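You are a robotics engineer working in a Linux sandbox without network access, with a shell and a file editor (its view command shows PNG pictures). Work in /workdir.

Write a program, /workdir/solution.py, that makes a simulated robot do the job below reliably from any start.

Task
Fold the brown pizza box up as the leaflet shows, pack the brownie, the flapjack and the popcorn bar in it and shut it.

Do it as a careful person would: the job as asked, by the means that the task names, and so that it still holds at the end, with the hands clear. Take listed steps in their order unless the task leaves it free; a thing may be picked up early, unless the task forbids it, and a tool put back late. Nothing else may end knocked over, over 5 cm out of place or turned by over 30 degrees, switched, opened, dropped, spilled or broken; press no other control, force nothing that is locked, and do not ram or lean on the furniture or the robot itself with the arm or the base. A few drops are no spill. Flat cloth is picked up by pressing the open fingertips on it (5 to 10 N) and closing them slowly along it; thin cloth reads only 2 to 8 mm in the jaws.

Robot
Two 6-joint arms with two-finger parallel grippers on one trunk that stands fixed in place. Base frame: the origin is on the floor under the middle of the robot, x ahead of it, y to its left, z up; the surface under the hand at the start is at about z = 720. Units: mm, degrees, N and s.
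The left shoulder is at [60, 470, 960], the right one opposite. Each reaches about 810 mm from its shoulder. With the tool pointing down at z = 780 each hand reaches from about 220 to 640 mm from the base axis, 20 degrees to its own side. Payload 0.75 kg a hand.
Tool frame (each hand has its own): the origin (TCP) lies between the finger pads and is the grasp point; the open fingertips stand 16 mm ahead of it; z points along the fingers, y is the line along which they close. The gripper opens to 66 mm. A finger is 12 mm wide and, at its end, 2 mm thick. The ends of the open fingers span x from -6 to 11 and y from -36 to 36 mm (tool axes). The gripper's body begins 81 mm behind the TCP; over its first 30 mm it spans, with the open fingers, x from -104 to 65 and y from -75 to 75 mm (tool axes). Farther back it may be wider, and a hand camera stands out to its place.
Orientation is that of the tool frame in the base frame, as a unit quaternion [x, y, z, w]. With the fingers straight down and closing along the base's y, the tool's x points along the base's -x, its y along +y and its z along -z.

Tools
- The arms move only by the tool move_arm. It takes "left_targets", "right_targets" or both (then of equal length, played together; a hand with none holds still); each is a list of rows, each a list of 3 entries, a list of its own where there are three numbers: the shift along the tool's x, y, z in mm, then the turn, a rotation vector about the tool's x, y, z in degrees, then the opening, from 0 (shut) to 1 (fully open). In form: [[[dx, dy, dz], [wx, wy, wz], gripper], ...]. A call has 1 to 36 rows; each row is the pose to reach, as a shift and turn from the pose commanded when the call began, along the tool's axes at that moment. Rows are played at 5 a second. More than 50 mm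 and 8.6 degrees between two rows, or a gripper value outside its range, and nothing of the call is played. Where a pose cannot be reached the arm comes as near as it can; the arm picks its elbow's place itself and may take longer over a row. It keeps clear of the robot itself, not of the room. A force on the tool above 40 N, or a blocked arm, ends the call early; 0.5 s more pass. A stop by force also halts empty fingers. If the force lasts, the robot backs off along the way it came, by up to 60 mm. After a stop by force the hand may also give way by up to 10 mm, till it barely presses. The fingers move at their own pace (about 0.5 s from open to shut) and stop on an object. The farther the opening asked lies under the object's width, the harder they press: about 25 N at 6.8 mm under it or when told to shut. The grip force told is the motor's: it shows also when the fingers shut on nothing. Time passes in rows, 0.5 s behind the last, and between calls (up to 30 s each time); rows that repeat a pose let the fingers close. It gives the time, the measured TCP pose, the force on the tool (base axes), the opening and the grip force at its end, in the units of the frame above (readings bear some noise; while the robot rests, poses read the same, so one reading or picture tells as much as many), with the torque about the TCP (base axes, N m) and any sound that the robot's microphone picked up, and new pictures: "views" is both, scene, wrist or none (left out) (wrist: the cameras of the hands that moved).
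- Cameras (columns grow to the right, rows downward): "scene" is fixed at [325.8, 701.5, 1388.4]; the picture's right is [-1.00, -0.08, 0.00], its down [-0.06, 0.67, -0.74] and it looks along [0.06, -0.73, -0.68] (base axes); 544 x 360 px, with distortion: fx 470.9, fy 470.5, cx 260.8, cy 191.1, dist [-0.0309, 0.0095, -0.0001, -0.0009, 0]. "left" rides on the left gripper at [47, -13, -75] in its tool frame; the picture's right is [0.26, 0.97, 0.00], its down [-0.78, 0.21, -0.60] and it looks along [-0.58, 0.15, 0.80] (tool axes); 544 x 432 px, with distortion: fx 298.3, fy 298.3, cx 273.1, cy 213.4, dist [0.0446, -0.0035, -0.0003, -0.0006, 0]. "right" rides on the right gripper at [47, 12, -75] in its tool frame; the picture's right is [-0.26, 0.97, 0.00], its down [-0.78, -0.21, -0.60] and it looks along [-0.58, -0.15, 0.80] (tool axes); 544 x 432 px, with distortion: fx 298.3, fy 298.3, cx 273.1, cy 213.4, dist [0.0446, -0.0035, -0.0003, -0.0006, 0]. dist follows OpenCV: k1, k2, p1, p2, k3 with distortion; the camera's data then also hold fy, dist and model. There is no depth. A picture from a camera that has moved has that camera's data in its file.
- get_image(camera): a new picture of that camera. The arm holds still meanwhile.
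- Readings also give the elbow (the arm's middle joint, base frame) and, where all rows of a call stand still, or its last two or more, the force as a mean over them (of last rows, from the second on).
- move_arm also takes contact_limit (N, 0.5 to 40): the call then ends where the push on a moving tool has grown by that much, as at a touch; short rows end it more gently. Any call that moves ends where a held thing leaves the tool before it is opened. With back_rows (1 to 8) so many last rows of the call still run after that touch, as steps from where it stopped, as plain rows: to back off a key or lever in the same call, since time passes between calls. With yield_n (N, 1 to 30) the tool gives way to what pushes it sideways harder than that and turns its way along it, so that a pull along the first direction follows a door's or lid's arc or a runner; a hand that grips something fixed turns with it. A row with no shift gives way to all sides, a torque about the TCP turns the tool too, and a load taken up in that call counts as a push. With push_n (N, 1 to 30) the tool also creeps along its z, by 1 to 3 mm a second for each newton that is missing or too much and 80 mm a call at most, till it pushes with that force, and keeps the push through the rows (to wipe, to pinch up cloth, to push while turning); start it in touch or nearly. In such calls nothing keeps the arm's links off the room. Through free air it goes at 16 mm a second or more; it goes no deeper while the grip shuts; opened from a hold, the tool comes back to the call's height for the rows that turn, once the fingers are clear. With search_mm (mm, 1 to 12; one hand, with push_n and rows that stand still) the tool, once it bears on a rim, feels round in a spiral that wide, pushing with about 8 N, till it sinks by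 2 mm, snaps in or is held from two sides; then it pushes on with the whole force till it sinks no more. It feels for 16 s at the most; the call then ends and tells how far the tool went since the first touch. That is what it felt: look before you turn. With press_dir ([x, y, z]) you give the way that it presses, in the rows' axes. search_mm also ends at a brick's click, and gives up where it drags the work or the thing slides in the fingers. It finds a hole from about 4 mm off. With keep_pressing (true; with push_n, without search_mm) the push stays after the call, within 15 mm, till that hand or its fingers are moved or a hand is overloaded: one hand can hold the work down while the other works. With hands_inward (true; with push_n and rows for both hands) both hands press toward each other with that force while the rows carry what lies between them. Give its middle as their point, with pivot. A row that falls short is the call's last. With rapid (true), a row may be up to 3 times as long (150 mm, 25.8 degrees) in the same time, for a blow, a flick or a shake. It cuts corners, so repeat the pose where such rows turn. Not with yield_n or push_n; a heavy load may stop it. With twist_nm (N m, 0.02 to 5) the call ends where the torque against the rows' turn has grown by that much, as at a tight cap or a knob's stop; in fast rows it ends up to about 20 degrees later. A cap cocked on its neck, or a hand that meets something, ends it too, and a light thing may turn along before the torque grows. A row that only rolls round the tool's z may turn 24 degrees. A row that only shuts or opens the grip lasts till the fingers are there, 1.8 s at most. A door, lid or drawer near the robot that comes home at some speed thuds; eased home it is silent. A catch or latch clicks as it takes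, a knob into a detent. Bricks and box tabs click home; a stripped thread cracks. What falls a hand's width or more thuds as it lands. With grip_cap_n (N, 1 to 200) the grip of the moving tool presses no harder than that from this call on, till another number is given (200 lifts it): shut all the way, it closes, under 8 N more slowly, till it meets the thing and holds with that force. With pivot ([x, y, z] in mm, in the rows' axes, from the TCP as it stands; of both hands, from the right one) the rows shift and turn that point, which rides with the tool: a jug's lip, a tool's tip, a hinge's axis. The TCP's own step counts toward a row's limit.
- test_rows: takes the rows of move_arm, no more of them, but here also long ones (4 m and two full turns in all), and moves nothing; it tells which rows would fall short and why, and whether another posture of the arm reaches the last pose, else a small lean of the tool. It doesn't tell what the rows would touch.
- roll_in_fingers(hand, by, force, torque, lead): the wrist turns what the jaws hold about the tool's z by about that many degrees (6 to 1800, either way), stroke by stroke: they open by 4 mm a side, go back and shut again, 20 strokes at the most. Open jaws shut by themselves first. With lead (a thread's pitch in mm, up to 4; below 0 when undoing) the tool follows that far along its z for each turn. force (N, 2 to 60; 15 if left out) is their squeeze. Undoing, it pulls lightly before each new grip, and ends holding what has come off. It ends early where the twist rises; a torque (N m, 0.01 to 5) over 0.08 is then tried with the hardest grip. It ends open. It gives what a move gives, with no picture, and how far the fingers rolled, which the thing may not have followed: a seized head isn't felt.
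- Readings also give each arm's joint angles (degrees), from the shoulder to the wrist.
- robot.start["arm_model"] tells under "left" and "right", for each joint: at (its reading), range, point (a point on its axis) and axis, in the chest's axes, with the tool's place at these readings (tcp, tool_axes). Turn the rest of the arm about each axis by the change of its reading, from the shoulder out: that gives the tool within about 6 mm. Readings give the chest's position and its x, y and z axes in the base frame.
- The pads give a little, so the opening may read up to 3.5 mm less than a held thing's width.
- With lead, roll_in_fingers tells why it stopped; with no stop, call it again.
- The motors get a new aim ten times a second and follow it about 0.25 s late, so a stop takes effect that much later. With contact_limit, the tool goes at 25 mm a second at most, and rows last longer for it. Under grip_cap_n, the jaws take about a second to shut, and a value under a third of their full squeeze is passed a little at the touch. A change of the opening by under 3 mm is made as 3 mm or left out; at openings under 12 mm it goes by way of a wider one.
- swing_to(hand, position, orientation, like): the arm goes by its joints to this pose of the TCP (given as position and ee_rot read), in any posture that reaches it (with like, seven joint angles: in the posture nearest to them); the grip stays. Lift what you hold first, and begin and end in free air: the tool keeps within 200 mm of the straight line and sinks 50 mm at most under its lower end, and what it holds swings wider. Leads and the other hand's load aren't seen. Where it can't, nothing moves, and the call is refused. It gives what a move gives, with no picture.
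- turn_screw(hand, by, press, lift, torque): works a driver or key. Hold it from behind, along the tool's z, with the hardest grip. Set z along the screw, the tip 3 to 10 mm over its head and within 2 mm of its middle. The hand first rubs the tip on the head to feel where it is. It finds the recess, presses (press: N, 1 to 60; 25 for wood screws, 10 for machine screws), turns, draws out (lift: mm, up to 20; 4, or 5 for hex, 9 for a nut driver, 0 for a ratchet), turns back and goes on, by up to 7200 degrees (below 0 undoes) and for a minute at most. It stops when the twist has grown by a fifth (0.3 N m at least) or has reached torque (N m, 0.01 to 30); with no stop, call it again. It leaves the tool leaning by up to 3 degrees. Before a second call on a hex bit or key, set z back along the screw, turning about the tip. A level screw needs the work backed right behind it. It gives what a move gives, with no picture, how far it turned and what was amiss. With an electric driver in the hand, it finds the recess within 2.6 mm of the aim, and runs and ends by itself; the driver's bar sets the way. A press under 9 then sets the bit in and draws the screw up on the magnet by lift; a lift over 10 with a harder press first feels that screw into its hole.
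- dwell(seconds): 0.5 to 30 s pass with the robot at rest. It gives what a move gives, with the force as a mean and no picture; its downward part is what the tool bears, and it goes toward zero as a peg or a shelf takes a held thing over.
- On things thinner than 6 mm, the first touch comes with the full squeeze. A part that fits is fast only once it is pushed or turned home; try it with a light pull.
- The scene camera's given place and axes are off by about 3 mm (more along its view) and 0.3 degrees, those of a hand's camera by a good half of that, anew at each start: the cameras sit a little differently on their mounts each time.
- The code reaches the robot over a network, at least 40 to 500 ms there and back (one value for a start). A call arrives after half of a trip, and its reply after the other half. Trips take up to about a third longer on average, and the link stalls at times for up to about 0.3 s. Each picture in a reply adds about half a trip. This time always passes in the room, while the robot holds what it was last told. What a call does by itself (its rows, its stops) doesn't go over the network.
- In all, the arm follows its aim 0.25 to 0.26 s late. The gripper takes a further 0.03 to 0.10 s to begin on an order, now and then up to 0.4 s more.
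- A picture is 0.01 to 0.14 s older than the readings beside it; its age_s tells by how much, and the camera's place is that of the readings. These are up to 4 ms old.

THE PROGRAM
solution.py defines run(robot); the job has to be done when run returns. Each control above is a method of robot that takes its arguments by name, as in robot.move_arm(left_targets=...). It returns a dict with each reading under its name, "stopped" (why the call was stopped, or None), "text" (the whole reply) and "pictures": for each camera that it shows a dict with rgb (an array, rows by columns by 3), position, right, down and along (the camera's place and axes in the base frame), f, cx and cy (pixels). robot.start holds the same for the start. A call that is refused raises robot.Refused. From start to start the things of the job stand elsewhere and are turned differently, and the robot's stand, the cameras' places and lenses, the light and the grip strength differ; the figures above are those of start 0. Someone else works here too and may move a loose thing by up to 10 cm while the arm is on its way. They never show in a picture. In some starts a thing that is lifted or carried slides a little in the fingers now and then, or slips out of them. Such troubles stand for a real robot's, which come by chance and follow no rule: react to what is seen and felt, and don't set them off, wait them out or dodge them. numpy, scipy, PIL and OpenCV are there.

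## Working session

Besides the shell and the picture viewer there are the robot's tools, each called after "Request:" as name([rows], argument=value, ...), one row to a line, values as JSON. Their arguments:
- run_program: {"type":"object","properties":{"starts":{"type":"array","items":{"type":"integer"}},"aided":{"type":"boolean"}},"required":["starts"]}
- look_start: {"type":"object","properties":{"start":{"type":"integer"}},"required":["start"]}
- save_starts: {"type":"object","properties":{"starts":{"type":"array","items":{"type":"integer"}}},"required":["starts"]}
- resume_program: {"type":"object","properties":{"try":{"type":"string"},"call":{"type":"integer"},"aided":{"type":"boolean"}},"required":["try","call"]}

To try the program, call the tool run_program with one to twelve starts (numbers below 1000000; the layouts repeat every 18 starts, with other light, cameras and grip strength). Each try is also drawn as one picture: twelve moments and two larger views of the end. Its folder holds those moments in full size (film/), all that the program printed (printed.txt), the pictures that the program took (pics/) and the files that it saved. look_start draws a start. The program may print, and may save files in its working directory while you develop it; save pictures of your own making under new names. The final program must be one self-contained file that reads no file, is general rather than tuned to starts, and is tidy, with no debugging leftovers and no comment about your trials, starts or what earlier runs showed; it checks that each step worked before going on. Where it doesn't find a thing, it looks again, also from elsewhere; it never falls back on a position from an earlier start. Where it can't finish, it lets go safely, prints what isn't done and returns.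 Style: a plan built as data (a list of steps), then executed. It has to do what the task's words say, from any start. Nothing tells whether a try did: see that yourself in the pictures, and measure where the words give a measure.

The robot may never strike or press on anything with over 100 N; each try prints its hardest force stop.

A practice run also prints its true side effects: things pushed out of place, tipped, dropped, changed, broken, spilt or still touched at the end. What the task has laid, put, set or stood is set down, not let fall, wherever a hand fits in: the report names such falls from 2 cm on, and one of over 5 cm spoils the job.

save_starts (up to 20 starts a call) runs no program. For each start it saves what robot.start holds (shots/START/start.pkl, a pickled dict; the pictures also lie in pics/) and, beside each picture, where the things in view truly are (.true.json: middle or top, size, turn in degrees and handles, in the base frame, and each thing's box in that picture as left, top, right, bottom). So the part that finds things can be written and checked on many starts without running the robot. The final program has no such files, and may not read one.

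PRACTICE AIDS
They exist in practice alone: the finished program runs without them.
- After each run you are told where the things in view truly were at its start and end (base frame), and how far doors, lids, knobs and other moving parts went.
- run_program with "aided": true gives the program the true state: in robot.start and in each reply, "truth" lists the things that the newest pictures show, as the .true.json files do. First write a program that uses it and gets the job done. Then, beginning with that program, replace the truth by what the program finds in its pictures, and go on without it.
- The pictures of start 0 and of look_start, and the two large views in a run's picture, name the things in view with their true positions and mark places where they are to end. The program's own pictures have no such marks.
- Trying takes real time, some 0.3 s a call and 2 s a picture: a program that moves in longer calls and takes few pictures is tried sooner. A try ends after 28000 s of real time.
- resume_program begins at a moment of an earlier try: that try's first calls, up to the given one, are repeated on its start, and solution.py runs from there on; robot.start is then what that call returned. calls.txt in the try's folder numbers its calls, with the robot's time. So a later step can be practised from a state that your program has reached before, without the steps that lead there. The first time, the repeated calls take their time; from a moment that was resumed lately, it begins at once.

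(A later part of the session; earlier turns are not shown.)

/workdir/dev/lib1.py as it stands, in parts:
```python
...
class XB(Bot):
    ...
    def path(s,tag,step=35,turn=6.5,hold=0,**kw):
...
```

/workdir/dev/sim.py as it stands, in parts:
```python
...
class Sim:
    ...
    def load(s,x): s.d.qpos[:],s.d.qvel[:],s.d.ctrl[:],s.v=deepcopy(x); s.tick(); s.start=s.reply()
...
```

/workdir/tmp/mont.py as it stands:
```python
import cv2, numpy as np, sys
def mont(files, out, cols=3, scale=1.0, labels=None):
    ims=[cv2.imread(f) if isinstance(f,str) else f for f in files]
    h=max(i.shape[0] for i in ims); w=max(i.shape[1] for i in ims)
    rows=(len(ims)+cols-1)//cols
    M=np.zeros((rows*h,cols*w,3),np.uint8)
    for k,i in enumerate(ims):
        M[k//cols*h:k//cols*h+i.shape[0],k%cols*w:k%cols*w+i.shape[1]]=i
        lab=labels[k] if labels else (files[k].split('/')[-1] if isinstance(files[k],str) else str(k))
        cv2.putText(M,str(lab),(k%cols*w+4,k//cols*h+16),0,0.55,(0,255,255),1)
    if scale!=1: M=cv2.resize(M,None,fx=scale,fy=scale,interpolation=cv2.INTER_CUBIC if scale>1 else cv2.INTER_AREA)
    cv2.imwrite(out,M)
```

```bash
cd /workdir; cat src/p7_fold.py | sed -n 330,700p
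```

```text
        job.rig.move({hand: [above.but(opening=way[0].opening)] * 2 + way[:1]}, pace=15, free=True)
        self.overbend(job.rig, hand, way, start)
        back = [pose.but(push=(0, 0, 0)) for pose in way[:-9:-1]]
        up = raised(hand, back[-1], 90)
        job.finish(hand, back + [up, raised(hand, up.but(opening=FULL_OPEN), 130)], self.ranges(job.box),
                   self.second_look(job.box, hand))
        self.wanted -= start > self.wanted - 8


class Side(Sweep):
    """The outer finger of the open hand lifts a side by its raised edge and pulls it over."""

    def holder(self, hand):
        return Pin(hand, [(-u * self.signs[0], v * sin(OWN_SIDE[hand])) for u, v in ((20, 25), (40, 45), (20, 65))])

    def ranges(self, box):
        return {**super().ranges(box), **{panel.name: (-48, 4) for panel in PANELS if panel.parent == self.name}}

    def second_look(self, box, hand):
        return Look.along(hand, box.to_base((SIDE_U * self.signs[0], 0, 25)), 125, box.yaw + 90 - 90 * self.signs[0])

    def choices(self, box):
        for tilt, hand, lean, v, closing in product((10, 0), HANDS[::-1], (10, 25), (25, 50, 0), (180, 0)):
            rot = turn(Y, tilt * self.signs[0]) @ hand_rot(closing, lean, OWN_SIDE[hand])
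            yield hand, (v * sin(OWN_SIDE[hand]), rot)

    def poses(self, box, v, rot):
        out, start, poses = self.signs[0] * X, box[self.name], []
        finger = FULL_OPEN / 2 * rot[:, 1] * np.sign(rot[:, 1] @ out)
        for angle in np.linspace(start, self.bend + 3 * (start > 70), 15):
            along, inward = cos(angle) * out + sin(angle) * Z, cos(angle) * Z - sin(angle) * out
            edge = SIDE_U * out + vec(0, v, CARD / 2) + WALL * along - CARD / 2 * inward
            depth = np.interp(angle, (50, 90, 147), (np.clip(WALL * sin(start) - 3 - 0.1 * (angle - start), 5, 15), 15, 11))
            tip = edge - depth * (cos(max(angle, 76)) * out + sin(max(angle, 76)) * Z)
            push = np.interp(angle - start, (0, 15, 90), (0, 4, 7)) * inward - 2 * (angle < 50) * along
            poses.append(Pose.at(box, tip - finger, rot, FULL_OPEN, push - np.interp(angle, (125, 144), (0, 12)) * Z))
        before = poses[0].but(14 * box.axes @ out, push=(0, 0, 0))
        return [before.but(55 * Z), before] + poses

    def overbend(self, rig, hand, way, start):
        """The ears resist the last degrees, so the finger's height is corrected, and the crease given time."""
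        rig.move({hand: way}, pace=8, hold=1)
        for rows in (3, 8, 30):
            lack = np.clip((rig.measured(hand).pos - way[-1].pos)[2], 0, 5)
            rig.move({hand: [way[-1].but(push=rig.arms[hand].pose.push - lack * Z)]}, hold=rows)


class Ear(Sweep):
    """Shut fingers sweep an ear round until it nearly touches its side."""

    def holder(self, hand):
        return Clamp([hand], [self.side])

    def choices(self, box):
        hand = "left" if self.signs[1] < 0 else "right"
        for lean, off, closing in product((8, 20, 30), (0, 40, -40), (90, -90, 0, 180)):
            yield hand, (hand_rot(OWN_SIDE[hand] + off + closing, lean, OWN_SIDE[hand] + off),)

    def poses(self, box, rot):
        section = (block((-11, 13), (-12, 12), [-6]) - TIP) @ rot.T
        poses = []
        for angle in np.linspace(box[self.name] - 16 if box[self.name] > 15 else -52, self.bend, 16):
            stage = box.folded({self.name: angle, self.side: min(box[self.side], Clamp.LEANING)})
            rim, face = (stage.on_panel(self.name, *self.signs * (134, EAR_V + 30), above) for above in (0, 1))
            inward = face - rim
            tip = rim + 22 * rot[:, 2]
            tip -= inward * (max((section @ inward).max(), 4) + (tip - rim) @ inward + CARD / 2)
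            poses.append(Pose.at(box, tip, rot, 0, inward * 1.5 * bool(poses)))
        return [poses[0].but(60 * Z, opening=FULL_OPEN)] + poses

    def overbend(self, rig, hand, way, start):
        rig.move({hand: way}, pace=8, hold=25 if start > 65 else 5)


class Lock(Manoeuvre):
    """One finger lifts the front and pushes the inner wall over and down, the other backs the front
    wall. They then take the double wall low down and close with a lift, so that the tabs pass over
    the floor and drop into their slots."""
    latched, HINGES = False, ("front", "top", "inner")
    ARC = [(10, 32, 12), (45, 68, 14), (62, 70, 12), (76, 70, 12), (83, 84, 12), (87, 96, 22), (89, 96, 48)]
    TUCK = [(89, 96, 58, -7), (90, 80, 84, -2), (90, 68, 104, 3), (90, 68, 112, 5), (90, 90, 90, -7)]

    def holder(self, hand):
        return Pin(hand, [(u, 45) for u in (0, 35, -35)])

    def done(self, job):
        self.latched = job.rig.clicks > 0
        return self.latched

    def ranges(self, box):
        return {name: (89, 90) if self.latched else (0, 98) for name in self.HINGES}

    def choices(self, box):
        for pitch, u, flip in product((0, 12, -12), (0, 20, -20), (90, -90)):
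            yield "left", (u, hand_rot(flip, pitch), np.interp(self.least_ease, (0.1, 0.5), (10, 26)))

    def pose(self, box, u, rot, angles, depth, lean):
        """The inner finger lies this deep on the inner wall, the outer one near the front wall."""
        stage, slope = box.folded(dict(zip(self.HINGES, angles))), sum(angles)
        face = max(slope, 80)
        tip = stage.on_panel("inner", u, INNER_EDGE, -CARD / 2) - depth * vec(0, -cos(face), sin(face))
        across, inward = vec(0, cos(lean), sin(lean)), vec(0, sin(angles[0]), cos(angles[0]))
        backing = (tip - stage.on_panel("front", u, -WALL_V, -CARD / 2)) @ inward / (across @ inward)
        opening = min(backing + np.interp(angles[0], (50, 70), (20, 2)), np.interp(slope, (80, 135), (0, 60)))
        push = np.interp(slope, (50, 150, 210, 250), (3, 3, 5, 0)) * vec(0, sin(np.clip(slope, 80, 150)), cos(slope))
        return Pose.at(box, tip - (opening / 2 + 2 * (slope < 140)) * across, turn(X, lean) @ rot, opening, push)

    def poses(self, box, u, rot, first_lean):
        start = [box[name] for name in self.HINGES]
        depth = np.clip(box.on_panel("inner", u, INNER_EDGE)[2] - 4, 4, 16)
        poses = [self.pose(box, u, rot, angles, depth,
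                           np.interp(angles.sum(), (80, 140, 175, 235), (first_lean, 42, 36, 0)))
                 for angles in between(np.maximum([start, *self.ARC], start), 7)]
        poses += [self.pose(box, u, rot, angles, 6, lean) for *angles, lean in self.TUCK]
        before = poses[0].but(-12 * box.axes[:, 1], push=(0, 0, 0))
        return [before.but(60 * Z, opening=FULL_OPEN), before] + poses

    def perform(self, job, hand, how):
        rig = job.rig
        above, before, *way = self.poses(job.box, *how)
        low, *tuck, seat = way[-len(self.TUCK):]
        rig.move({hand: [above.but(opening=before.opening)] * 3 + [before]}, pace=15, free=True, grip_cap_n=200)
        arc = way[:-len(self.TUCK)]
        for part in (arc[:-8], arc[-8:-6], arc[-6:-4], arc[-4:]):
            rig.move({hand: part}, pace=6)
            if rig.measured(hand).pos[2] > rig.arms[hand].pose.pos[2] + 13:
                break
        else:
            if self.tuck(rig, hand, low, tuck):
                self.seat(rig, hand, tuck[-1], seat, job.box.axes[:, 1])
        last = rig.arms[hand].pose.but(opening=max(rig.arms[hand].pose.opening, 22), push=(0, 0, 0))
        if self.done(job):
            ridge = Pose.at(job.box, vec(how[0], 5.5 - WALL_V, WALL + CARD), how[1], 0)
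            rig.move({hand: [last] * 2 + [ridge.but(16 * Z, 22)] + [ridge.but(16 * Z)] * 2}, pace=14)
            rig.move({hand: [ridge, ridge.but(push=-25 * Z)]}, pace=6, hold=4)
            last = ridge
        job.finish(hand, [last] * 2 + [raised(hand, last, 110), raised(hand, last.but(opening=FULL_OPEN), 140)],
                   self.ranges(job.box))

    @staticmethod
    def tuck(rig, hand, low, way):
        """Closes the jaws on the double wall; tells whether they have it."""
        for _ in range(4):
            rig.move({hand: [low.but(push=-5 * Z)]}, pace=5, hold=2)
            lack = np.clip((rig.measured(hand).pos - low.pos)[2], -3, 9)
            rig.move({hand: [low.but(push=-(5 + lack) * Z)]}, hold=10)
            rig.move({hand: [pose.but(opening=max(pose.opening - 12, 0)) for pose in way]}, pace=2, hold=2)
            if rig.measured(hand).opening < 13:
                break
        return rig.measured(hand).opening > 4.5

    @staticmethod
    def seat(rig, hand, tight, seated, backward):
        """Shut on the double wall, the hand rolls so that the inner finger works the tabs down till they click."""
        for push in (14, 24, 24, 28, 14, 28, 28, 28):
            rig.move({hand: [tight.but(0, 0, -4 * backward)] * 3 + [seated.but(0, 0, -4 * backward - push * Z)]},
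                     pace=2, hold=push // 3)
            if rig.clicks:
                break
            rig.move({hand: [seated.but(opening=0), seated.but(opening=14), tight.but(-Z, 14)]}, pace=6)


class Prise(Manoeuvre):
    """The fingers take a standing wing lightly and bend the lid up, so that a finger can get under it."""
    ARC = [(7, 5), (14, 10), (24, 10), (34, 10), (44, 10)]

    def holder(self, hand):
        return Pin(hand, [(u, v) for v, u in product((-20, -35), (0, 35, -35))])

    def done(self, job):
        return job.box.on_panel("lid", 0, FLAP_V)[2] >= 24

    def ranges(self, box):
        return {"back": (0, 34), "lid": (-2, 25)}

    def choices(self, box):
        for pitch, tilt, wing, flip in product((0, -12), (4, 14, -6), ("near wing", "far wing"), (0, 180)):
            yield "right", (wing, pitch, tilt, flip)

    def poses(self, box, wing, pitch, tilt, flip):
        sign = np.sign(PANELS[INDEX[wing]].corners[0, 0])
        way = [Pose.at(box, box.folded({"back": back, "lid": lid, wing: 99}).on_panel(wing, sign * (WING_U + 24), 265),
                       turn(X, pitch + (back + lid) / 2) @ turn(Y, -sign * tilt) @ hand_rot(flip), 0)
               for back, lid in [(box["back"], box["lid"])] + self.ARC]
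        return [way[0].but(65 * Z, opening=FULL_OPEN), way[0].but(opening=30)] + way

    def perform(self, job, hand, how):
        _, around, *way = self.poses(job.box, *how)
        job.rig.move({hand: [around]}, pace=15, free=True)
        job.rig.move({hand: way[:1]}, hold=8, grip_cap_n=8)
        job.rig.move({hand: way}, pace=9, hold=15, carrying=True)
        job.rig.move({hand: way[:-5:-1]}, pace=12)
        loose = way[-4].but(opening=30)
        job.finish(hand, [loose] * 2 + [loose.but(-40 * loose.rot[:, 2]), loose.but(-80 * loose.rot[:, 2], FULL_OPEN)],
                   self.ranges(job.box))


class Lid(Manoeuvre):
    """The outer finger of the open hand takes the lid's far edge along the arc of its two creases."""

    def __init__(self, wanted, arc):
        self.wanted, self.arc = wanted, arc

    def holder(self, hand):
        return Prise().holder(hand) if self.wanted < 90 else None

    def done(self, job):
        return job.box["back"] + job.box["lid"] >= self.wanted

    def ranges(self, box):
        return {"back": (0, self.arc[-1][0] + 3), "lid": (-2, max(self.arc[-1][1] + 5, 30))}

    def choices(self, box):
        for tilt, pitch, u, flip in product((10, 20), (0, 15), (0, 25), (90, -90)):
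            yield "right", (u, turn(X, -tilt) @ hand_rot(flip, pitch))

    def poses(self, box, u, rot):
        start = vec(box["back"], box["lid"])
        depth = min(box.on_panel("lid", u, FLAP_V)[2] - 5, 22)
        finger, poses = FULL_OPEN / 2 * rot[:, 1] * np.sign(rot[1, 1]), []
        for back, lid in between([start, *np.maximum(self.arc, np.minimum(start + 14, (80, 88)))], 4):
            slope = back + lid
            overlap = np.interp(slope, (45, 70), (3, 0))
            edge = box.folded({"back": back, "lid": lid}).on_panel("lid", u, FLAP_V + CARD / 2 - overlap, -CARD / 2)
            tip = edge - depth * turn(X, max(slope, 75))[:, 1]
            push = turn(X, slope) @ (0, -overlap, np.interp(slope, (172, 180), (1, 9)))
            poses.append(Pose.at(box, tip - finger, rot, FULL_OPEN, push))
        before = poses[0].but(14 * box.axes @ turn(X, max(start.sum() - 90, 0))[:, 1], push=(0, 0, 0))
        return [before.but(55 * Z), before] + poses

    def perform(self, job, hand, how):
        _, before, *way = self.poses(job.box, *how)
        job.rig.move({hand: [before]}, pace=15, free=True)
        job.rig.move({hand: way}, pace=9, hold=5)
        back = [pose.but(push=(0, 0, 0)) for pose in way[:-min(len(way), 13):-2]]
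        job.finish(hand, back + [back[-1].but(50 * Z)], self.ranges(job.box),
                   Look.along("left", job.box.to_base((0, -30, 0)), 190, job.box.yaw + 90))


class Pack(Manoeuvre):
    """The left hand takes a bar gently by its long sides and sets it down across the box."""
    away = 2
    GRIP, OPEN, TIP_HEIGHT, LIFT = 4.0, 56.0, 10.0, 68.0
    SLANTS, PITCHES = (0, 10, -10, 16, -16, 21, -21), (0, 15, -15, 25, -25, 36, -36)

    def __init__(self, name, v):
        self.name, self.v, self.bar, self.grasp = name, v, None, None

    def done(self, job):
        """The bar is to lie in its place; the more tries that takes, the farther off it may be."""
        self.bar = job.bars[self.name]
        return bool(np.all(abs(job.box.to_box(self.bar.top)[:, :2] - (0, self.v)) < (76, 40 - self.tries)))

    def aim(self, job, hands):
        job.find_bar(self.name)

    def choices(self, box):
        for slant, roll, pitch, take, put in product(self.SLANTS, (0, 10, 18), self.PITCHES, (0, 180), (0, 180)):
            if roll == 0 or self.v > 0:
                yield "left", (hand_rot(90, pitch), turn(X, slant) @ turn(Z, take), turn(X, roll) @ turn(Z, put))

    @classmethod
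    def taking(cls, bar, rot):
        """The hand above the bar, and with its jaws around it."""
        around = Pose.at(bar, max(cls.TIP_HEIGHT, 4 + cls.OPEN / 2 * abs(rot[2, 1])) * Z, rot, cls.OPEN)
        return [around.but(80 * Z, opening=FULL_OPEN), around]

    def poses(self, box, rot, take, put):
        foot = vec(0, self.v, CARD + BAR[1] / 2 * abs(put[2, 1]))
        down = Pose.at(box, foot + self.TIP_HEIGHT * put[:, 2], put @ rot, 0)
        return [*self.taking(self.bar, take @ rot), down.but(self.LIFT * Z), down]

    def perform(self, job, hand, how):
        rig = job.rig
        _, around, over, _ = self.poses(job.box, *how)
        rig.move({hand: [around.but(25 * Z)]}, pace=15, free=True)
        rig.move({hand: [around]}, pace=8)
        self.grasp = Pose.at(self.bar, self.TIP_HEIGHT * Z, how[1] @ how[0], 0)
        rig.move({hand: [self.grasp]}, hold=8, grip_cap_n=self.GRIP)
        self.carry(rig, over)
        held = over.pos + block((-75, 75), (-24, 24), (-8, 36)) @ over.rot.T
        if not rig.tracker.locate(rig.views(*HANDS, screens=[held]), {}, 3) and self.tries > 5:
            raise Trouble("the box is no longer where it was")
        self.set_down(rig, self.poses(job.box, *how)[-1])
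        job.look([hand, "scene"], {})
        job.find_bar(self.name, sure=0.4)

    def holds(self, rig):
        """Whether the jaws have the bar, which is taken to have come as far as the hand."""
        now = rig.measured("left")
        self.bar.put(vec(*(now.pos + now.rot @ TIP)[:2], bearing(now.rot[:, 0])))
        return 15 < now.opening < self.OPEN - 6

    def carry(self, rig, goal):
        arm = rig.arms["left"]
        up = arm.pose.but(Z * max(goal.pos[2] - arm.pose.pos[2], 0))
        for way in ([arm.pose.but(10 * Z)], [up] + arm.swing(up, goal)):
            rig.move({"left": way}, pace=18, free=len(way) > 1, carrying=True)
            if not self.holds(rig):
                raise Trouble(f"the jaws do not hold the {self.name}")

    def set_down(self, rig, down):
        rig.move({"left": [down.but(20 * Z)]}, pace=12, free=True, carrying=True)
        rig.move({"left": [down, down.but(push=-1.5 * Z)]}, pace=6)
        self.holds(rig)
        self.grasp, loose = None, down.but(opening=max(rig.measured("left").opening, BAR[1]) + 6)
        out = loose.but(-50 * loose.rot[:, 2])
        rig.move({"left": [loose] * 5 + [out, raised("left", out, 125).but(opening=FULL_OPEN)]}, pace=12, free=True)

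    def recover(self, job):
        """A bar that is still in the jaws goes back to where it lay."""
        if self.grasp and self.holds(job.rig):
            with suppress(Trouble):
                self.carry(job.rig, self.grasp.but(self.LIFT * Z))
                self.set_down(job.rig, self.grasp)
        self.grasp = None
        super().recover(job)
        job.find_bar(self.name)


class Nudge(Manoeuvre):
    """Both fingertips push a bar that the hand cannot take sideways, to where it can."""
    tries, away, wants_room, least_ease = 4, 3, False, 0.05

    def __init__(self, name):
        self.name, self.bar, self.shifts = name, None, []

    def ease(self, job, shift):
        bar, obstacles, best = copy(self.bar), job.obstacles(job.box, True), 0
        bar.put(bar.place + shift * bar.axes[:, 1])
        for slant, pitch, closing in product(Pack.SLANTS, Pack.PITCHES, (90, -90)):
            if best < 1:
                poses = Pack.taking(bar, turn(X, slant) @ hand_rot(closing, pitch))
                best = max(best, job.room.ease(job.rig.arms["left"], poses, *obstacles, least=best))
        return best

    def done(self, job):
        self.bar = job.bars[self.name]
        if self.ease(job, 0) > 0.6:
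            return True
        self.shifts = [1.4 * shift for shift in (12, -12, 25, -25, 45, -45, 70, -70) if self.ease(job, shift) > 0.6]
        return False

    def aim(self, job, hands):
        job.find_bar(self.name)

    def choices(self, box):
        return (("left", how) for how in product(self.shifts, (0, 20, 35, 42, 46, 50, 55), (0, 180)))

    def poses(self, box, shift, lean, closing):
        sign = np.sign(shift)
        before, after = (Pose.at(self.bar, vec(0, way - sign * (BAR[1] / 2 + 5 + 0.2 * angle), 16),
                                 hand_rot(closing, angle, sign * 90), FULL_OPEN)
                         for way, angle in ((-3 * sign, lean), (shift, 0.7 * lean)))
        return [before.but(60 * Z), before, after]

    def perform(self, job, hand, how):
        _, before, after = self.poses(job.box, *how)
        job.rig.move({hand: [before]}, pace=12, free=True)
        job.rig.move({hand: [after, after.toward(before, 0.15)]}, pace=6)
        self.bar.put(self.bar.place + how[0] * self.bar.axes[:, 1])
        job.rig.move({hand: [raised(hand, job.rig.arms[hand].pose, 110)]}, pace=15, free=True)
        job.find_bar(self.name)
```

```bash
cd /workdir; ls tmp | head -100; ls runs | tail -30
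```

```text
a.png
avg.npy
b.png
base.py
cal.pkl
cal.py
close.py
cr.py
cr027.pkl
cr2.py
dry.py
dry2.py
e1.py
e2.py
ed.py
f.py
fing.py
fr.py
j.py
l.sh
lay.py
lf.py
loc1.txt
mont.py
o.sh
o.txt
p1.py
p4_keep.py
pick.py
pk.py
q1.py
q2.py
q3.py
rect.py
s1.py
sh.py
src027
src028
src_before_vision
sv.py
t1.py
t2.py
th.py
top.py
v.py
x1.py
x5.txt
026_start12
026_start3
026_start4
026_start8
026_start9
027_start0
027_start1
027_start13
027_start14
027_start15
027_start16
027_start17
027_start2
027_start5
027_start6
027_start7
027_start9
028_start18
028_start21
028_start22
028_start23
028_start25
028_start26
028_start28
028_start29
028_start30
028_start33
028_start34
028_start35
029_start33
```

```bash
cd /workdir; cat src/p5_rig.py; cat dev/mk.py; cat tmp/l.sh tmp/o.sh tmp/v.py
```

```text
# ---------------------------------------------------------- moving the arms

JOINT_FRICTION = np.radians([0.22, 0.65, 0.45, 0.15, 0.15, 0.35])
JOINT_STIFFNESS = vec(85, 360, 290, 85, 50, 10.4) * 1000
FRICTION_TORQUE = vec(0.6, 2.0, 2.8, 0, 0, 0) * 1000
MOST_ROWS, MOST_READ_FORCE = 36, 30.0


class Trouble(Exception):
    """A move or a step did not go as planned."""


class Pose:
    """A true pose of a tool, the opening of its jaws and the force that it is to exert."""

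    def __init__(self, pos, rot, opening, push=(0, 0, 0)):
        self.pos, self.rot, self.opening, self.push = pos, rot, opening, np.asarray(push, float)

    @staticmethod
    def at(box, tip, rot, opening, push=(0, 0, 0)):
        """The pose with the point between the fingertips at `tip`; all is given in the box frame."""
        return Pose(box.to_base(tip - rot @ TIP), box.axes @ rot, opening, box.axes @ push)

    def but(self, shift=(0, 0, 0), opening=None, push=None):
        return Pose(self.pos + shift, self.rot, self.opening if opening is None else opening,
                    self.push if push is None else push)

    def toward(self, other, share):
        return Pose(self.pos + share * (other.pos - self.pos), self.rot @ spin(share * rotvec(self.rot.T @ other.rot)),
                    self.opening + share * (other.opening - self.opening), self.push + share * (other.push - self.push))

    def rows_to(self, other, pace):
        angle = np.degrees(np.linalg.norm(rotvec(self.rot.T @ other.rot)))
        return int(max(np.linalg.norm(other.pos - self.pos) / pace, angle / min(2 + pace / 4, 6.5),
                       np.linalg.norm(other.push - self.push) / 5)) + 1


class Arm:
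    """Turns true poses into commands, allowing for reading errors, friction and the joints' softness."""

    def __init__(self, hand, tracker, reply):
        self.hand, self.tracker, self.most_force = hand, tracker, MOST_READ_FORCE
        self.droop = np.radians([0, 1.0, 0, 0, 0.2, 0])
        self.restart(reply, FULL_OPEN)

    def measured(self, reply):
        true = self.tracker.true_joints(self.hand, read_joints(reply, self.hand))
        return Pose(*forward(self.hand, true), reply[self.hand + "_grip_width"])

    def restart(self, reply, opening):
        self.joints, self.sense = read_joints(reply, self.hand), np.zeros(6)
        self.command = forward(self.hand, self.joints)
        self.pose = self.measured(reply).but(opening=opening)

    def stopped(self, reply):
        if "force" in str(reply["stopped"]):
            self.most_force = max(self.most_force - 2, 22)
        self.restart(reply, self.pose.opening)

    def readings_for(self, pose):
        return inverse(self.hand, pose.pos, pose.rot) - self.tracker.true_joints(self.hand, 0)

    def reaches(self, pose):
        return within_limits(self.readings_for(pose))

    def leeway(self, poses):
        """Degrees to the nearest limit of a joint along these poses."""
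        pos, rot = np.array([pose.pos for pose in poses]), np.array([pose.rot for pose in poses])
        q = inverse(self.hand, pos.reshape(-1, 3), rot.reshape(-1, 3, 3)).reshape(*pos.shape[:-1], 6)
        q = np.unwrap(q - self.tracker.true_joints(self.hand, 0), axis=0)
        return np.degrees(np.minimum(q - JOINT_LOW, JOINT_HIGH - q).min((0, -1)))

    def swing(self, start, goal):
        """The way to the goal along which all joints turn evenly."""
        a, b = (inverse(self.hand, pose.pos, pose.rot) for pose in (start, goal))
        shares = np.linspace(0, 1, int(np.degrees(abs(b - a).max()) / 12) + 2)[1:]
        return [Pose(*forward(self.hand, a + share * (b - a)), goal.opening) for share in shares]

    def rows(self, poses):
        start, axes = self.command
        rows = []
        for self.pose in poses:
            joints = self.readings_for(self.pose)
            self.sense = np.clip(self.sense + (joints - self.joints) / np.radians(0.15), -1, 1)
            self.joints = joints
            levers, push = jacobian(self.hand, joints, TIP)[:3].T, self.pose.push
            drag = np.linalg.pinv(levers) @ (self.sense * FRICTION_TORQUE)
            while np.linalg.norm(push + drag) > self.most_force and np.linalg.norm(push) > 10:
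                push = 0.95 * push
            give = levers @ push / JOINT_STIFFNESS
            pos, rot = self.command = forward(self.hand, joints - self.droop + self.sense * JOINT_FRICTION + give)
            rows.append([((pos - start) @ axes).tolist(), np.degrees(rotvec(axes.T @ rot)).tolist(),
                         float(np.clip(self.pose.opening / FULL_OPEN, 0, 1))])
        return rows

    def learn(self, reply):
        """Called at rest in free air: what the joints still lack is asked for from now on."""
        self.droop += 0.8 * (read_joints(reply, self.hand) - self.joints)


class Rig:
    """Both arms and the cameras."""

    def __init__(self, robot):
        self.robot, self.reply, self.clicks, self.bars = robot, robot.start, 0, {}
        self.tracker = Tracker({hand: measure_mount(View(hand, robot.start)) for hand in HANDS})
        self.arms = {hand: Arm(hand, self.tracker, robot.start) for hand in HANDS}

    def measured(self, hand):
        return self.arms[hand].measured(self.reply)

    def move(self, paths, pace=30.0, hold=0, free=False, carrying=False, checked=True, **options):
        """Plays a list of poses for each hand; the k-th poses of both are reached together."""
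        poses = {hand: [self.arms[hand].pose] for hand in paths}
        for k in range(max(map(len, paths.values()))):
            legs = {hand: (poses[hand][-1], path[min(k, len(path) - 1)]) for hand, path in paths.items()}
            count = max(a.rows_to(b, pace) for a, b in legs.values())
            for hand, (a, b) in legs.items():
                poses[hand] += [a.toward(b, (i + 1) / count) for i in range(count)]
        poses = {hand: path[1:] + path[-1:] * hold for hand, path in poses.items()}
        for hand, path in poses.items():
            if checked and not all(map(self.arms[hand].reaches, path)):
                raise Trouble(f"the {hand} arm does not reach")
        while any(poses.values()):
            targets = {hand + "_targets": self.arms[hand].rows(path[:MOST_ROWS]) for hand, path in poses.items()}
            try:
                self.reply = self.robot.move_arm(**targets, **options)
            except self.robot.Refused as refusal:
                self.reply = {**self.reply, "stopped": str(refusal), "text": ""}
            self.clicks += self.reply["text"].count("click")
            stop = self.reply["stopped"] or ""
            if stop or "short" in self.reply["text"]:
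                for hand in paths:
                    self.arms[hand].stopped(self.reply)
                if carrying or "left the tool" not in stop:
                    raise Trouble(f"a move was cut short ({stop})")
            row = re.search(r"row (\d+)", stop)
            poses = {hand: path[int(row[1]) if row else MOST_ROWS:] for hand, path in poses.items()}
        if free:
            for hand in paths:
                if not self.arms[hand].pose.push.any():
                    self.arms[hand].learn(self.reply)

    def swing(self, hand, pos, rot):
        """Rows count from the last command, so this gives the arm one that is known exactly."""
        try:
            self.reply = self.robot.swing_to(hand=hand, position=pos.tolist(),
                                             orientation=Rotation.from_matrix(rot).as_quat().tolist())
        except self.robot.Refused as refusal:
            raise Trouble(f"the {hand} arm cannot swing there") from refusal
        self.arms[hand].restart(self.reply, FULL_OPEN)
        self.arms[hand].command = pos, rot

    def views(self, *cameras, screens=()):
        """These cameras' pictures, from the last reply if it has them."""
        replies = [self.reply if name in self.reply.get("pictures", {}) else self.robot.get_image(camera=name)
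                   for name in cameras]
        screens = [*screens, *(np.vstack([bar.top, bar.top - BAR * Z]) for bar in self.bars.values())]
        return [self.tracker.prepare(View(name, {**self.reply, **reply}), screens)
                for name, reply in zip(cameras, replies)]


# mk.py aided FROM TO [RUN CALL]  : builds solution.py
import sys,glob,pickle,os
A=sys.argv[1:]; src=''.join(open(f).read() for f in sorted(glob.glob('/workdir/src/p*.py'))); res=None; extra=''
if len(A)>3:
    exec(open('/workdir/tmp/base.py').read()); L=[l for l in loadall(rundir(A[3])+'/states.pkl') if l['call']<=int(A[4])][-1]; res=pickle.dumps(L); print('resume at call',L['call'],L['tag'])
    extra='def measure_mount(v): pass\n'
src+=f'\nRESUME={res!r}\nSTEPS=({A[1]},{A[2]})\n'+extra+''.join(open(f'/workdir/dev/{n}.py').read() for n in('hook',A[0],'tail'))
src+='\n'+os.environ.get('X','')+'\n'
open('/workdir/solution.py','w').write(src); compile(src,'s','exec')
# compact log: l.sh RUN FROMCALL TOCALL [drop-regex]
awk -v a=$2 -v b=$3 '$1+0>=a && $1+0<=b && $4=="mov"' runs/$1/log.txt | sed -E "s/(${4:-zzz})=[-0-9]* ?//g; s/TRUE \[[^]]*\] [0-9.]* //; s/ s[0-9]+ mov / /; s/ t[0-9]+ / /; s/'stops so far[^']*',? ?//; s/!! \[\]//; s/the force on the tool.*/FORCE/; s/\. / /g; s/\.\]/]/g; s/\[ +/[/g; s/ T-?[0-9.]+//; s/ t0 / /; s/ +/ /g" | cut -c1-170
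# compact out.txt:  o.sh RUN
for d in $(ls -dv runs/$1*); do echo; echo -n "== ${d#runs/} $(date -r $d/log.txt +%H:%M) "; cat $d/out.txt | sed 's/Crease//; s/\. */ /g; s/\[ */[/g; s/a move was cut short (stopped in//; s/(the readings.*//; s/; the commanded.*//; s/the force on the tool passed its limit//; s/^[0-9]* \([^!]\)/\1/; s/^ *//; s/ *$//; s/^\(Side\|Ear\) //' | tr '\n' '|' | sed 's/|*STEP \([0-9]*\) t[0-9]*|/ #\1 /g; s/  */ /g'; done; echo
import sys,glob,re; sys.path.insert(0,'tmp')
from mont import *
d=sorted(glob.glob('runs/'+sys.argv[1]+'*'))[-1]
f=[x for pat in sys.argv[2].split(',') for x in sorted(glob.glob(d+'/'+pat+'*.jpg'))]
cols=int(sys.argv[3]) if len(sys.argv)>3 else 3; sc=float(sys.argv[4]) if len(sys.argv)>4 else 1
ims=[(255*(cv2.imread(i)/255)**.75).astype('uint8') for i in f]
if len(sys.argv)>5:
    x0,y0,x1,y1=map(int,sys.argv[5].split(',')); ims=[i[y0:y1,x0:x1] for i in ims]
ims=[cv2.resize(i,None,fx=sc,fy=sc,interpolation=cv2.INTER_CUBIC if sc>1 else cv2.INTER_AREA) for i in ims]
mont(ims,'tmp/a.png',cols,1,[x.split('/')[-1][:-4] for x in f])
```

```bash
cd /workdir; ls runs | head -40; ls runs/001*/ | head -40; ls runs/029_start33 | head -80; cat start0/pics/000_scene.true.json 2>/dev/null | head -50; ls shots/0 shots/0/pics
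```

```text
002_start0
003_start0
003_start12
003_start3
003_start6
004_start12
005_start0
006_start0
007_start0
008_start0
009_start0
010_start0
011_start0
012_start0
013_start0
014_start0
015_start0
016_start0
017_start0
018_start0
019_start0
020_start0
020_start13
021_start0
021_start12
021_start5
021_start9
022_start12
023_start0
023_start10
023_start11
023_start12
023_start13
023_start15
023_start3
023_start9
024_start0
024_start10
024_start11
024_start12
calls.txt
film
film.png
left_001_survey.jpg
left_016_s10.jpg
left_027_s10.jpg
left_031_s10.jpg
left_041_s10.jpg
left_043_s10.jpg
left_046_s11.jpg
left_052_s11.jpg
left_057_s11.jpg
left_059_s11.jpg
left_061_s12.jpg
left_067_s12.jpg
left_072_s12.jpg
left_074_s12.jpg
left_076_s13.jpg
left_082_s13.jpg
left_087_s13.jpg
left_089_s13.jpg
left_121_s14.jpg
left_128_s14.jpg
left_137_s14.jpg
left_146_s14.jpg
left_154_s14.jpg
left_167_s14.jpg
log.pkl
log.txt
looks.pkl
out.txt
pics
printed.txt
right_002_survey.jpg
right_005_s9.jpg
right_010_s9.jpg
right_012_s9.jpg
right_017_s10.jpg
right_026_s10.jpg
right_032_s10.jpg
right_040_s10.jpg
right_053_s11.jpg
right_068_s12.jpg
right_083_s13.jpg
right_092_s14.jpg
right_114_s14.jpg
right_122_s14.jpg
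right_125_s14.jpg
right_129_s14.jpg
right_133_s14.jpg
right_138_s14.jpg
right_142_s14.jpg
right_147_s14.jpg
right_151_s14.jpg
right_155_s14.jpg
right_158_s14.jpg
right_168_s14.jpg
scene_003_survey.jpg
scene_013_s9.jpg
scene_028_s10.jpg
scene_044_s10.jpg
scene_058_s11.jpg
scene_073_s12.jpg
scene_088_s13.jpg
scene_094_s14.jpg
scene_095_s14.jpg
scene_096_s14.jpg
scene_097_s14.jpg
scene_098_s14.jpg
scene_099_s14.jpg
scene_100_s14.jpg
scene_101_s14.jpg
scene_102_s14.jpg
scene_103_s14.jpg
scene_104_s14.jpg
scene_105_s14.jpg
scene_106_s14.jpg
scene_107_s14.jpg
scene_108_s14.jpg
scene_109_s14.jpg
shots/0:
pics
start.pkl

shots/0/pics:
000_left.json
000_left.png
000_left.true.json
000_right.json
000_right.png
000_right.true.json
000_scene.json
000_scene.png
000_scene.true.jsonls: cannot access 'runs/001*/': No such file or directory
```

```bash
cd /workdir; ls runs/002_start0 runs/002_start0/pics runs/003_start0 runs/003_start0/pics runs/004_start12 | head -70; python3 -c "
import json
d=json.load(open('shots/0/pics/000_scene.true.json')); print(json.dumps(d)[:2500])"
```

```text
runs/002_start0:
calls.txt
film
film.png
pics
printed.txt
solution.py

runs/002_start0/pics:
000_left.json
000_left.png
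000_right.json
000_right.png
000_scene.json
000_scene.png
001_right.json
001_right.png
001_scene.json
001_scene.png
002_right.json
002_right.png
003_right.json
003_right.png
005_right.json
005_right.png
006_right.json
006_right.png
007_right.json
007_right.png
009_right.json
009_right.png
010_right.json
010_right.png
011_right.json
011_right.png
013_right.json
013_right.png
014_right.json
014_right.png
015_right.json
015_right.png

runs/003_start0:
calls.txt
film
film.png
log.pkl
pics
printed.txt
solution.py

runs/003_start0/pics:
000_left.json
000_left.png
000_right.json
000_right.png
000_scene.json
000_scene.png
002_right.json
002_right.png
003_right.json
003_right.png
005_right.json
005_right.png
006_right.json
006_right.png
008_right.json
008_right.png
009_right.json
009_right.png
{"time_s": 0.0, "things": [{"name": "brown pizza box", "centre": [369.0, -119.0, 721.0], "size": [173.0, 183.0, 3.0], "yaw": -165.0, "tilt": 0, "foot_top_z": [720.0, 723.0], "box": [225, 135, 317, 194]}, {"name": "brownie", "centre": [451.0, 268.0, 736.0], "size": [118.0, 38.0, 24.0], "yaw": -119.0, "tilt": 0, "foot_top_z": [724.0, 748.0], "box": [170, 268, 233, 335]}, {"name": "brown pizza box inside", "top": [370.0, -121.0, 723.0], "size": [146.0, 146.0], "yaw": -165.0}, {"name": "flapjack", "centre": [511.0, 232.0, 736.0], "size": [118.0, 38.0, 24.0], "yaw": -123.0, "tilt": 0, "foot_top_z": [724.0, 748.0], "box": [138, 251, 203, 312]}, {"name": "popcorn bar", "centre": [571.0, 196.0, 736.0], "size": [118.0, 38.0, 24.0], "yaw": -120.0, "tilt": 0, "foot_top_z": [724.0, 748.0], "box": [110, 233, 173, 291]}, {"name": "brown pizza box front wall", "centre": [339.0, -7.0, 721.0], "moves": "turns", "axis": [0.96, 0.26, 0.0], "pivot": [345.0, -31.0, 721.0], "now": -0.0, "shut_open": [90.0, 0.0],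 "box": [237, 184, 324, 211]}, {"name": "brown pizza box wall top", "centre": [331.0, 20.0, 721.0], "moves": "turns", "axis": [0.96, 0.26, 0.0], "pivot": [332.0, 16.0, 721.0], "now": -0.0, "shut_open": [90.0, 0.0], "box": [242, 200, 323, 213]}, {"name": "brown pizza box right side", "centre": [262.0, -149.0, 721.0], "moves": "turns", "axis": [-0.26, 0.96, 0.0], "pivot": [286.0, -142.0, 721.0], "now": 0.0, "shut_open": [90.0, 0.0], "box": [297, 133, 339, 183]}, {"name": "brown pizza box right front ear", "centre": [231.0, -35.0, 721.0], "handles": [[229.0, -12.0, 721.0]], "moves": "turns", "axis": [0.96, 0.26, 0.0], "pivot": [238.0, -64.0, 721.0], "now": -0.0, "shut_open": [90.0, 0.0], "box": [318, 181, 343, 202]}, {"name": "brown pizza box inner wall", "centre": [324.0, 46.0, 721.0], "handles": [[320.0, 62.0, 721.0]], "moves": "turns", "axis": [0.96, 0.26, 0.0], "pivot": [330.0, 23.0, 721.0], "now": 0.0, "shut_open": [90.0, 0.0], "box": [243, 202, 328, 230]}, {"name": "brown pizza box left side", "centre": [477.0, -90.0, 721.0], "moves": "turns", "axis": [0.26, -0.96, 0.0], "pivot": [453.0, -96.0, 721.0], "now": 0.0, "shut_open": [90.0, 0.0], "box": [205, 143, 237, 196]}, {"name": "brown pizza box left front ear", "centre": [445.0, 23.0, 721.0], "handles": [[430.0, 43.0, 721.0]], "moves": "turns", "axis": [0.96, 0.26, 0.0], "pivot": [454.0, -5.0, 721.0], "now": -0.0, "shut_open": [90.0, 0.0], "box": [214, 193, 239, 215]}, {"name": "brown pizza box back wall", "centre": [
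```

```bash
cd /workdir; python3 -c "
import json
d=json.load(open('shots/0/pics/000_scene.true.json'))
for t in d['things'][11:]: print({k:v for k,v in t.items() if k not in('box','axis')})"; python3 - <<'E'
import sys,glob; sys.path.insert(0,'tmp')
from mont import *
f=sorted(glob.glob('runs/002_start0/pics/*right.png'))
mont([cv2.resize(cv2.imread(i),None,fx=.5,fy=.5) for i in f],'tmp/a.png',5,1,[x.split('/')[-1] for x in f])
E
```

```text
{'name': 'brown pizza box left front ear', 'centre': [445.0, 23.0, 721.0], 'handles': [[430.0, 43.0, 721.0]], 'moves': 'turns', 'pivot': [454.0, -5.0, 721.0], 'now': -0.0, 'shut_open': [90.0, 0.0]}
{'name': 'brown pizza box back wall', 'centre': [400.0, -231.0, 721.0], 'moves': 'turns', 'pivot': [393.0, -208.0, 721.0], 'now': -0.0, 'shut_open': [90.0, 0.0]}
{'name': 'brown pizza box right back ear', 'centre': [293.0, -260.0, 721.0], 'handles': [[302.0, -279.0, 721.0]], 'moves': 'turns', 'pivot': [285.0, -234.0, 721.0], 'now': 0.0, 'shut_open': [90.0, 0.0]}
{'name': 'brown pizza box left back ear', 'centre': [507.0, -202.0, 721.0], 'handles': [[503.0, -224.0, 721.0]], 'moves': 'turns', 'pivot': [500.0, -175.0, 721.0], 'now': 0.0, 'shut_open': [90.0, 0.0]}
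{'name': 'small baking tray', 'centre': [511.0, 232.0, 723.0], 'size': [160.0, 220.0, 7.0], 'yaw': -121.0, 'tilt': 0, 'foot_top_z': [720.0, 727.0]}
```

View /workdir/tmp/a.png

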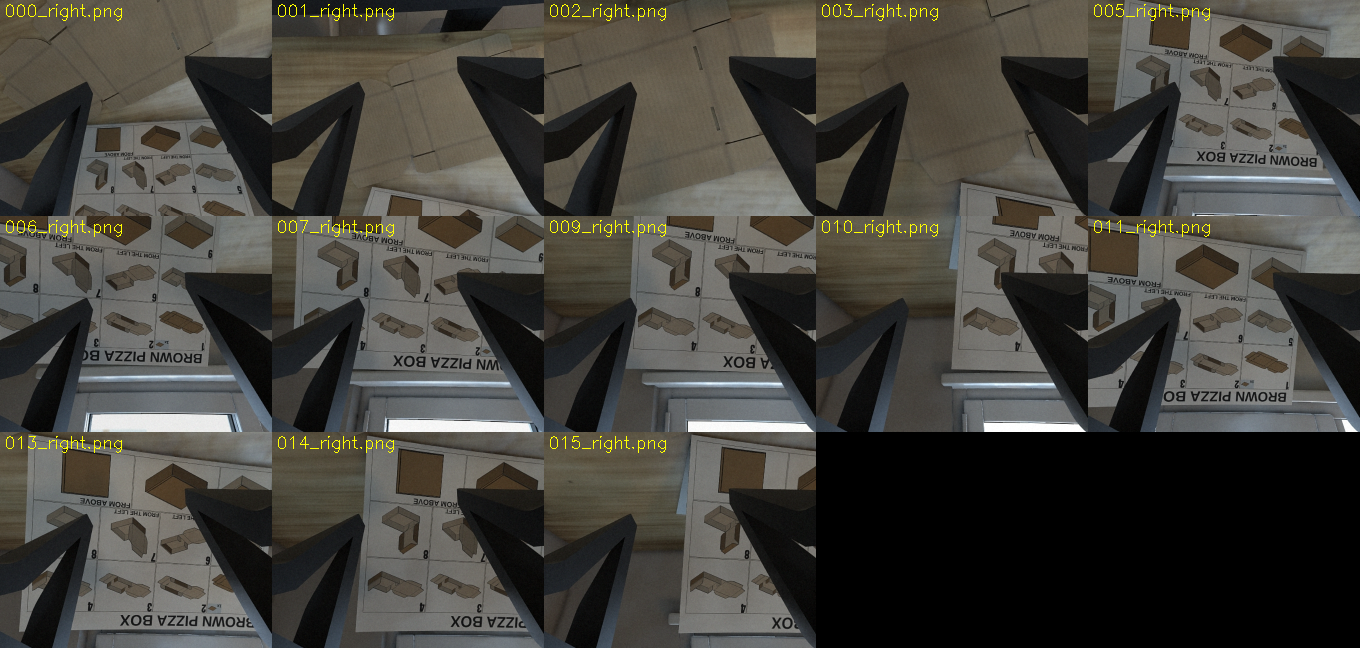

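```bash
cd /workdir; python3 - <<'E'
import sys,glob; sys.path.insert(0,'tmp')
from mont import *
def g(n,x0,y0,x1,y1,s):
    i=cv2.imread(f'runs/002_start0/pics/{n}_right.png')[y0:y1,x0:x1][::-1,::-1]
    i=(255*(i/255)**.6).astype('uint8')
    return cv2.resize(i,None,fx=s,fy=s,interpolation=cv2.INTER_CUBIC)
mont([g('013',40,0,480,290,1.9),g('006',0,0,440,290,1.9)],'tmp/a.png',2,1,['',''])
E
```

```text
(no output)
```

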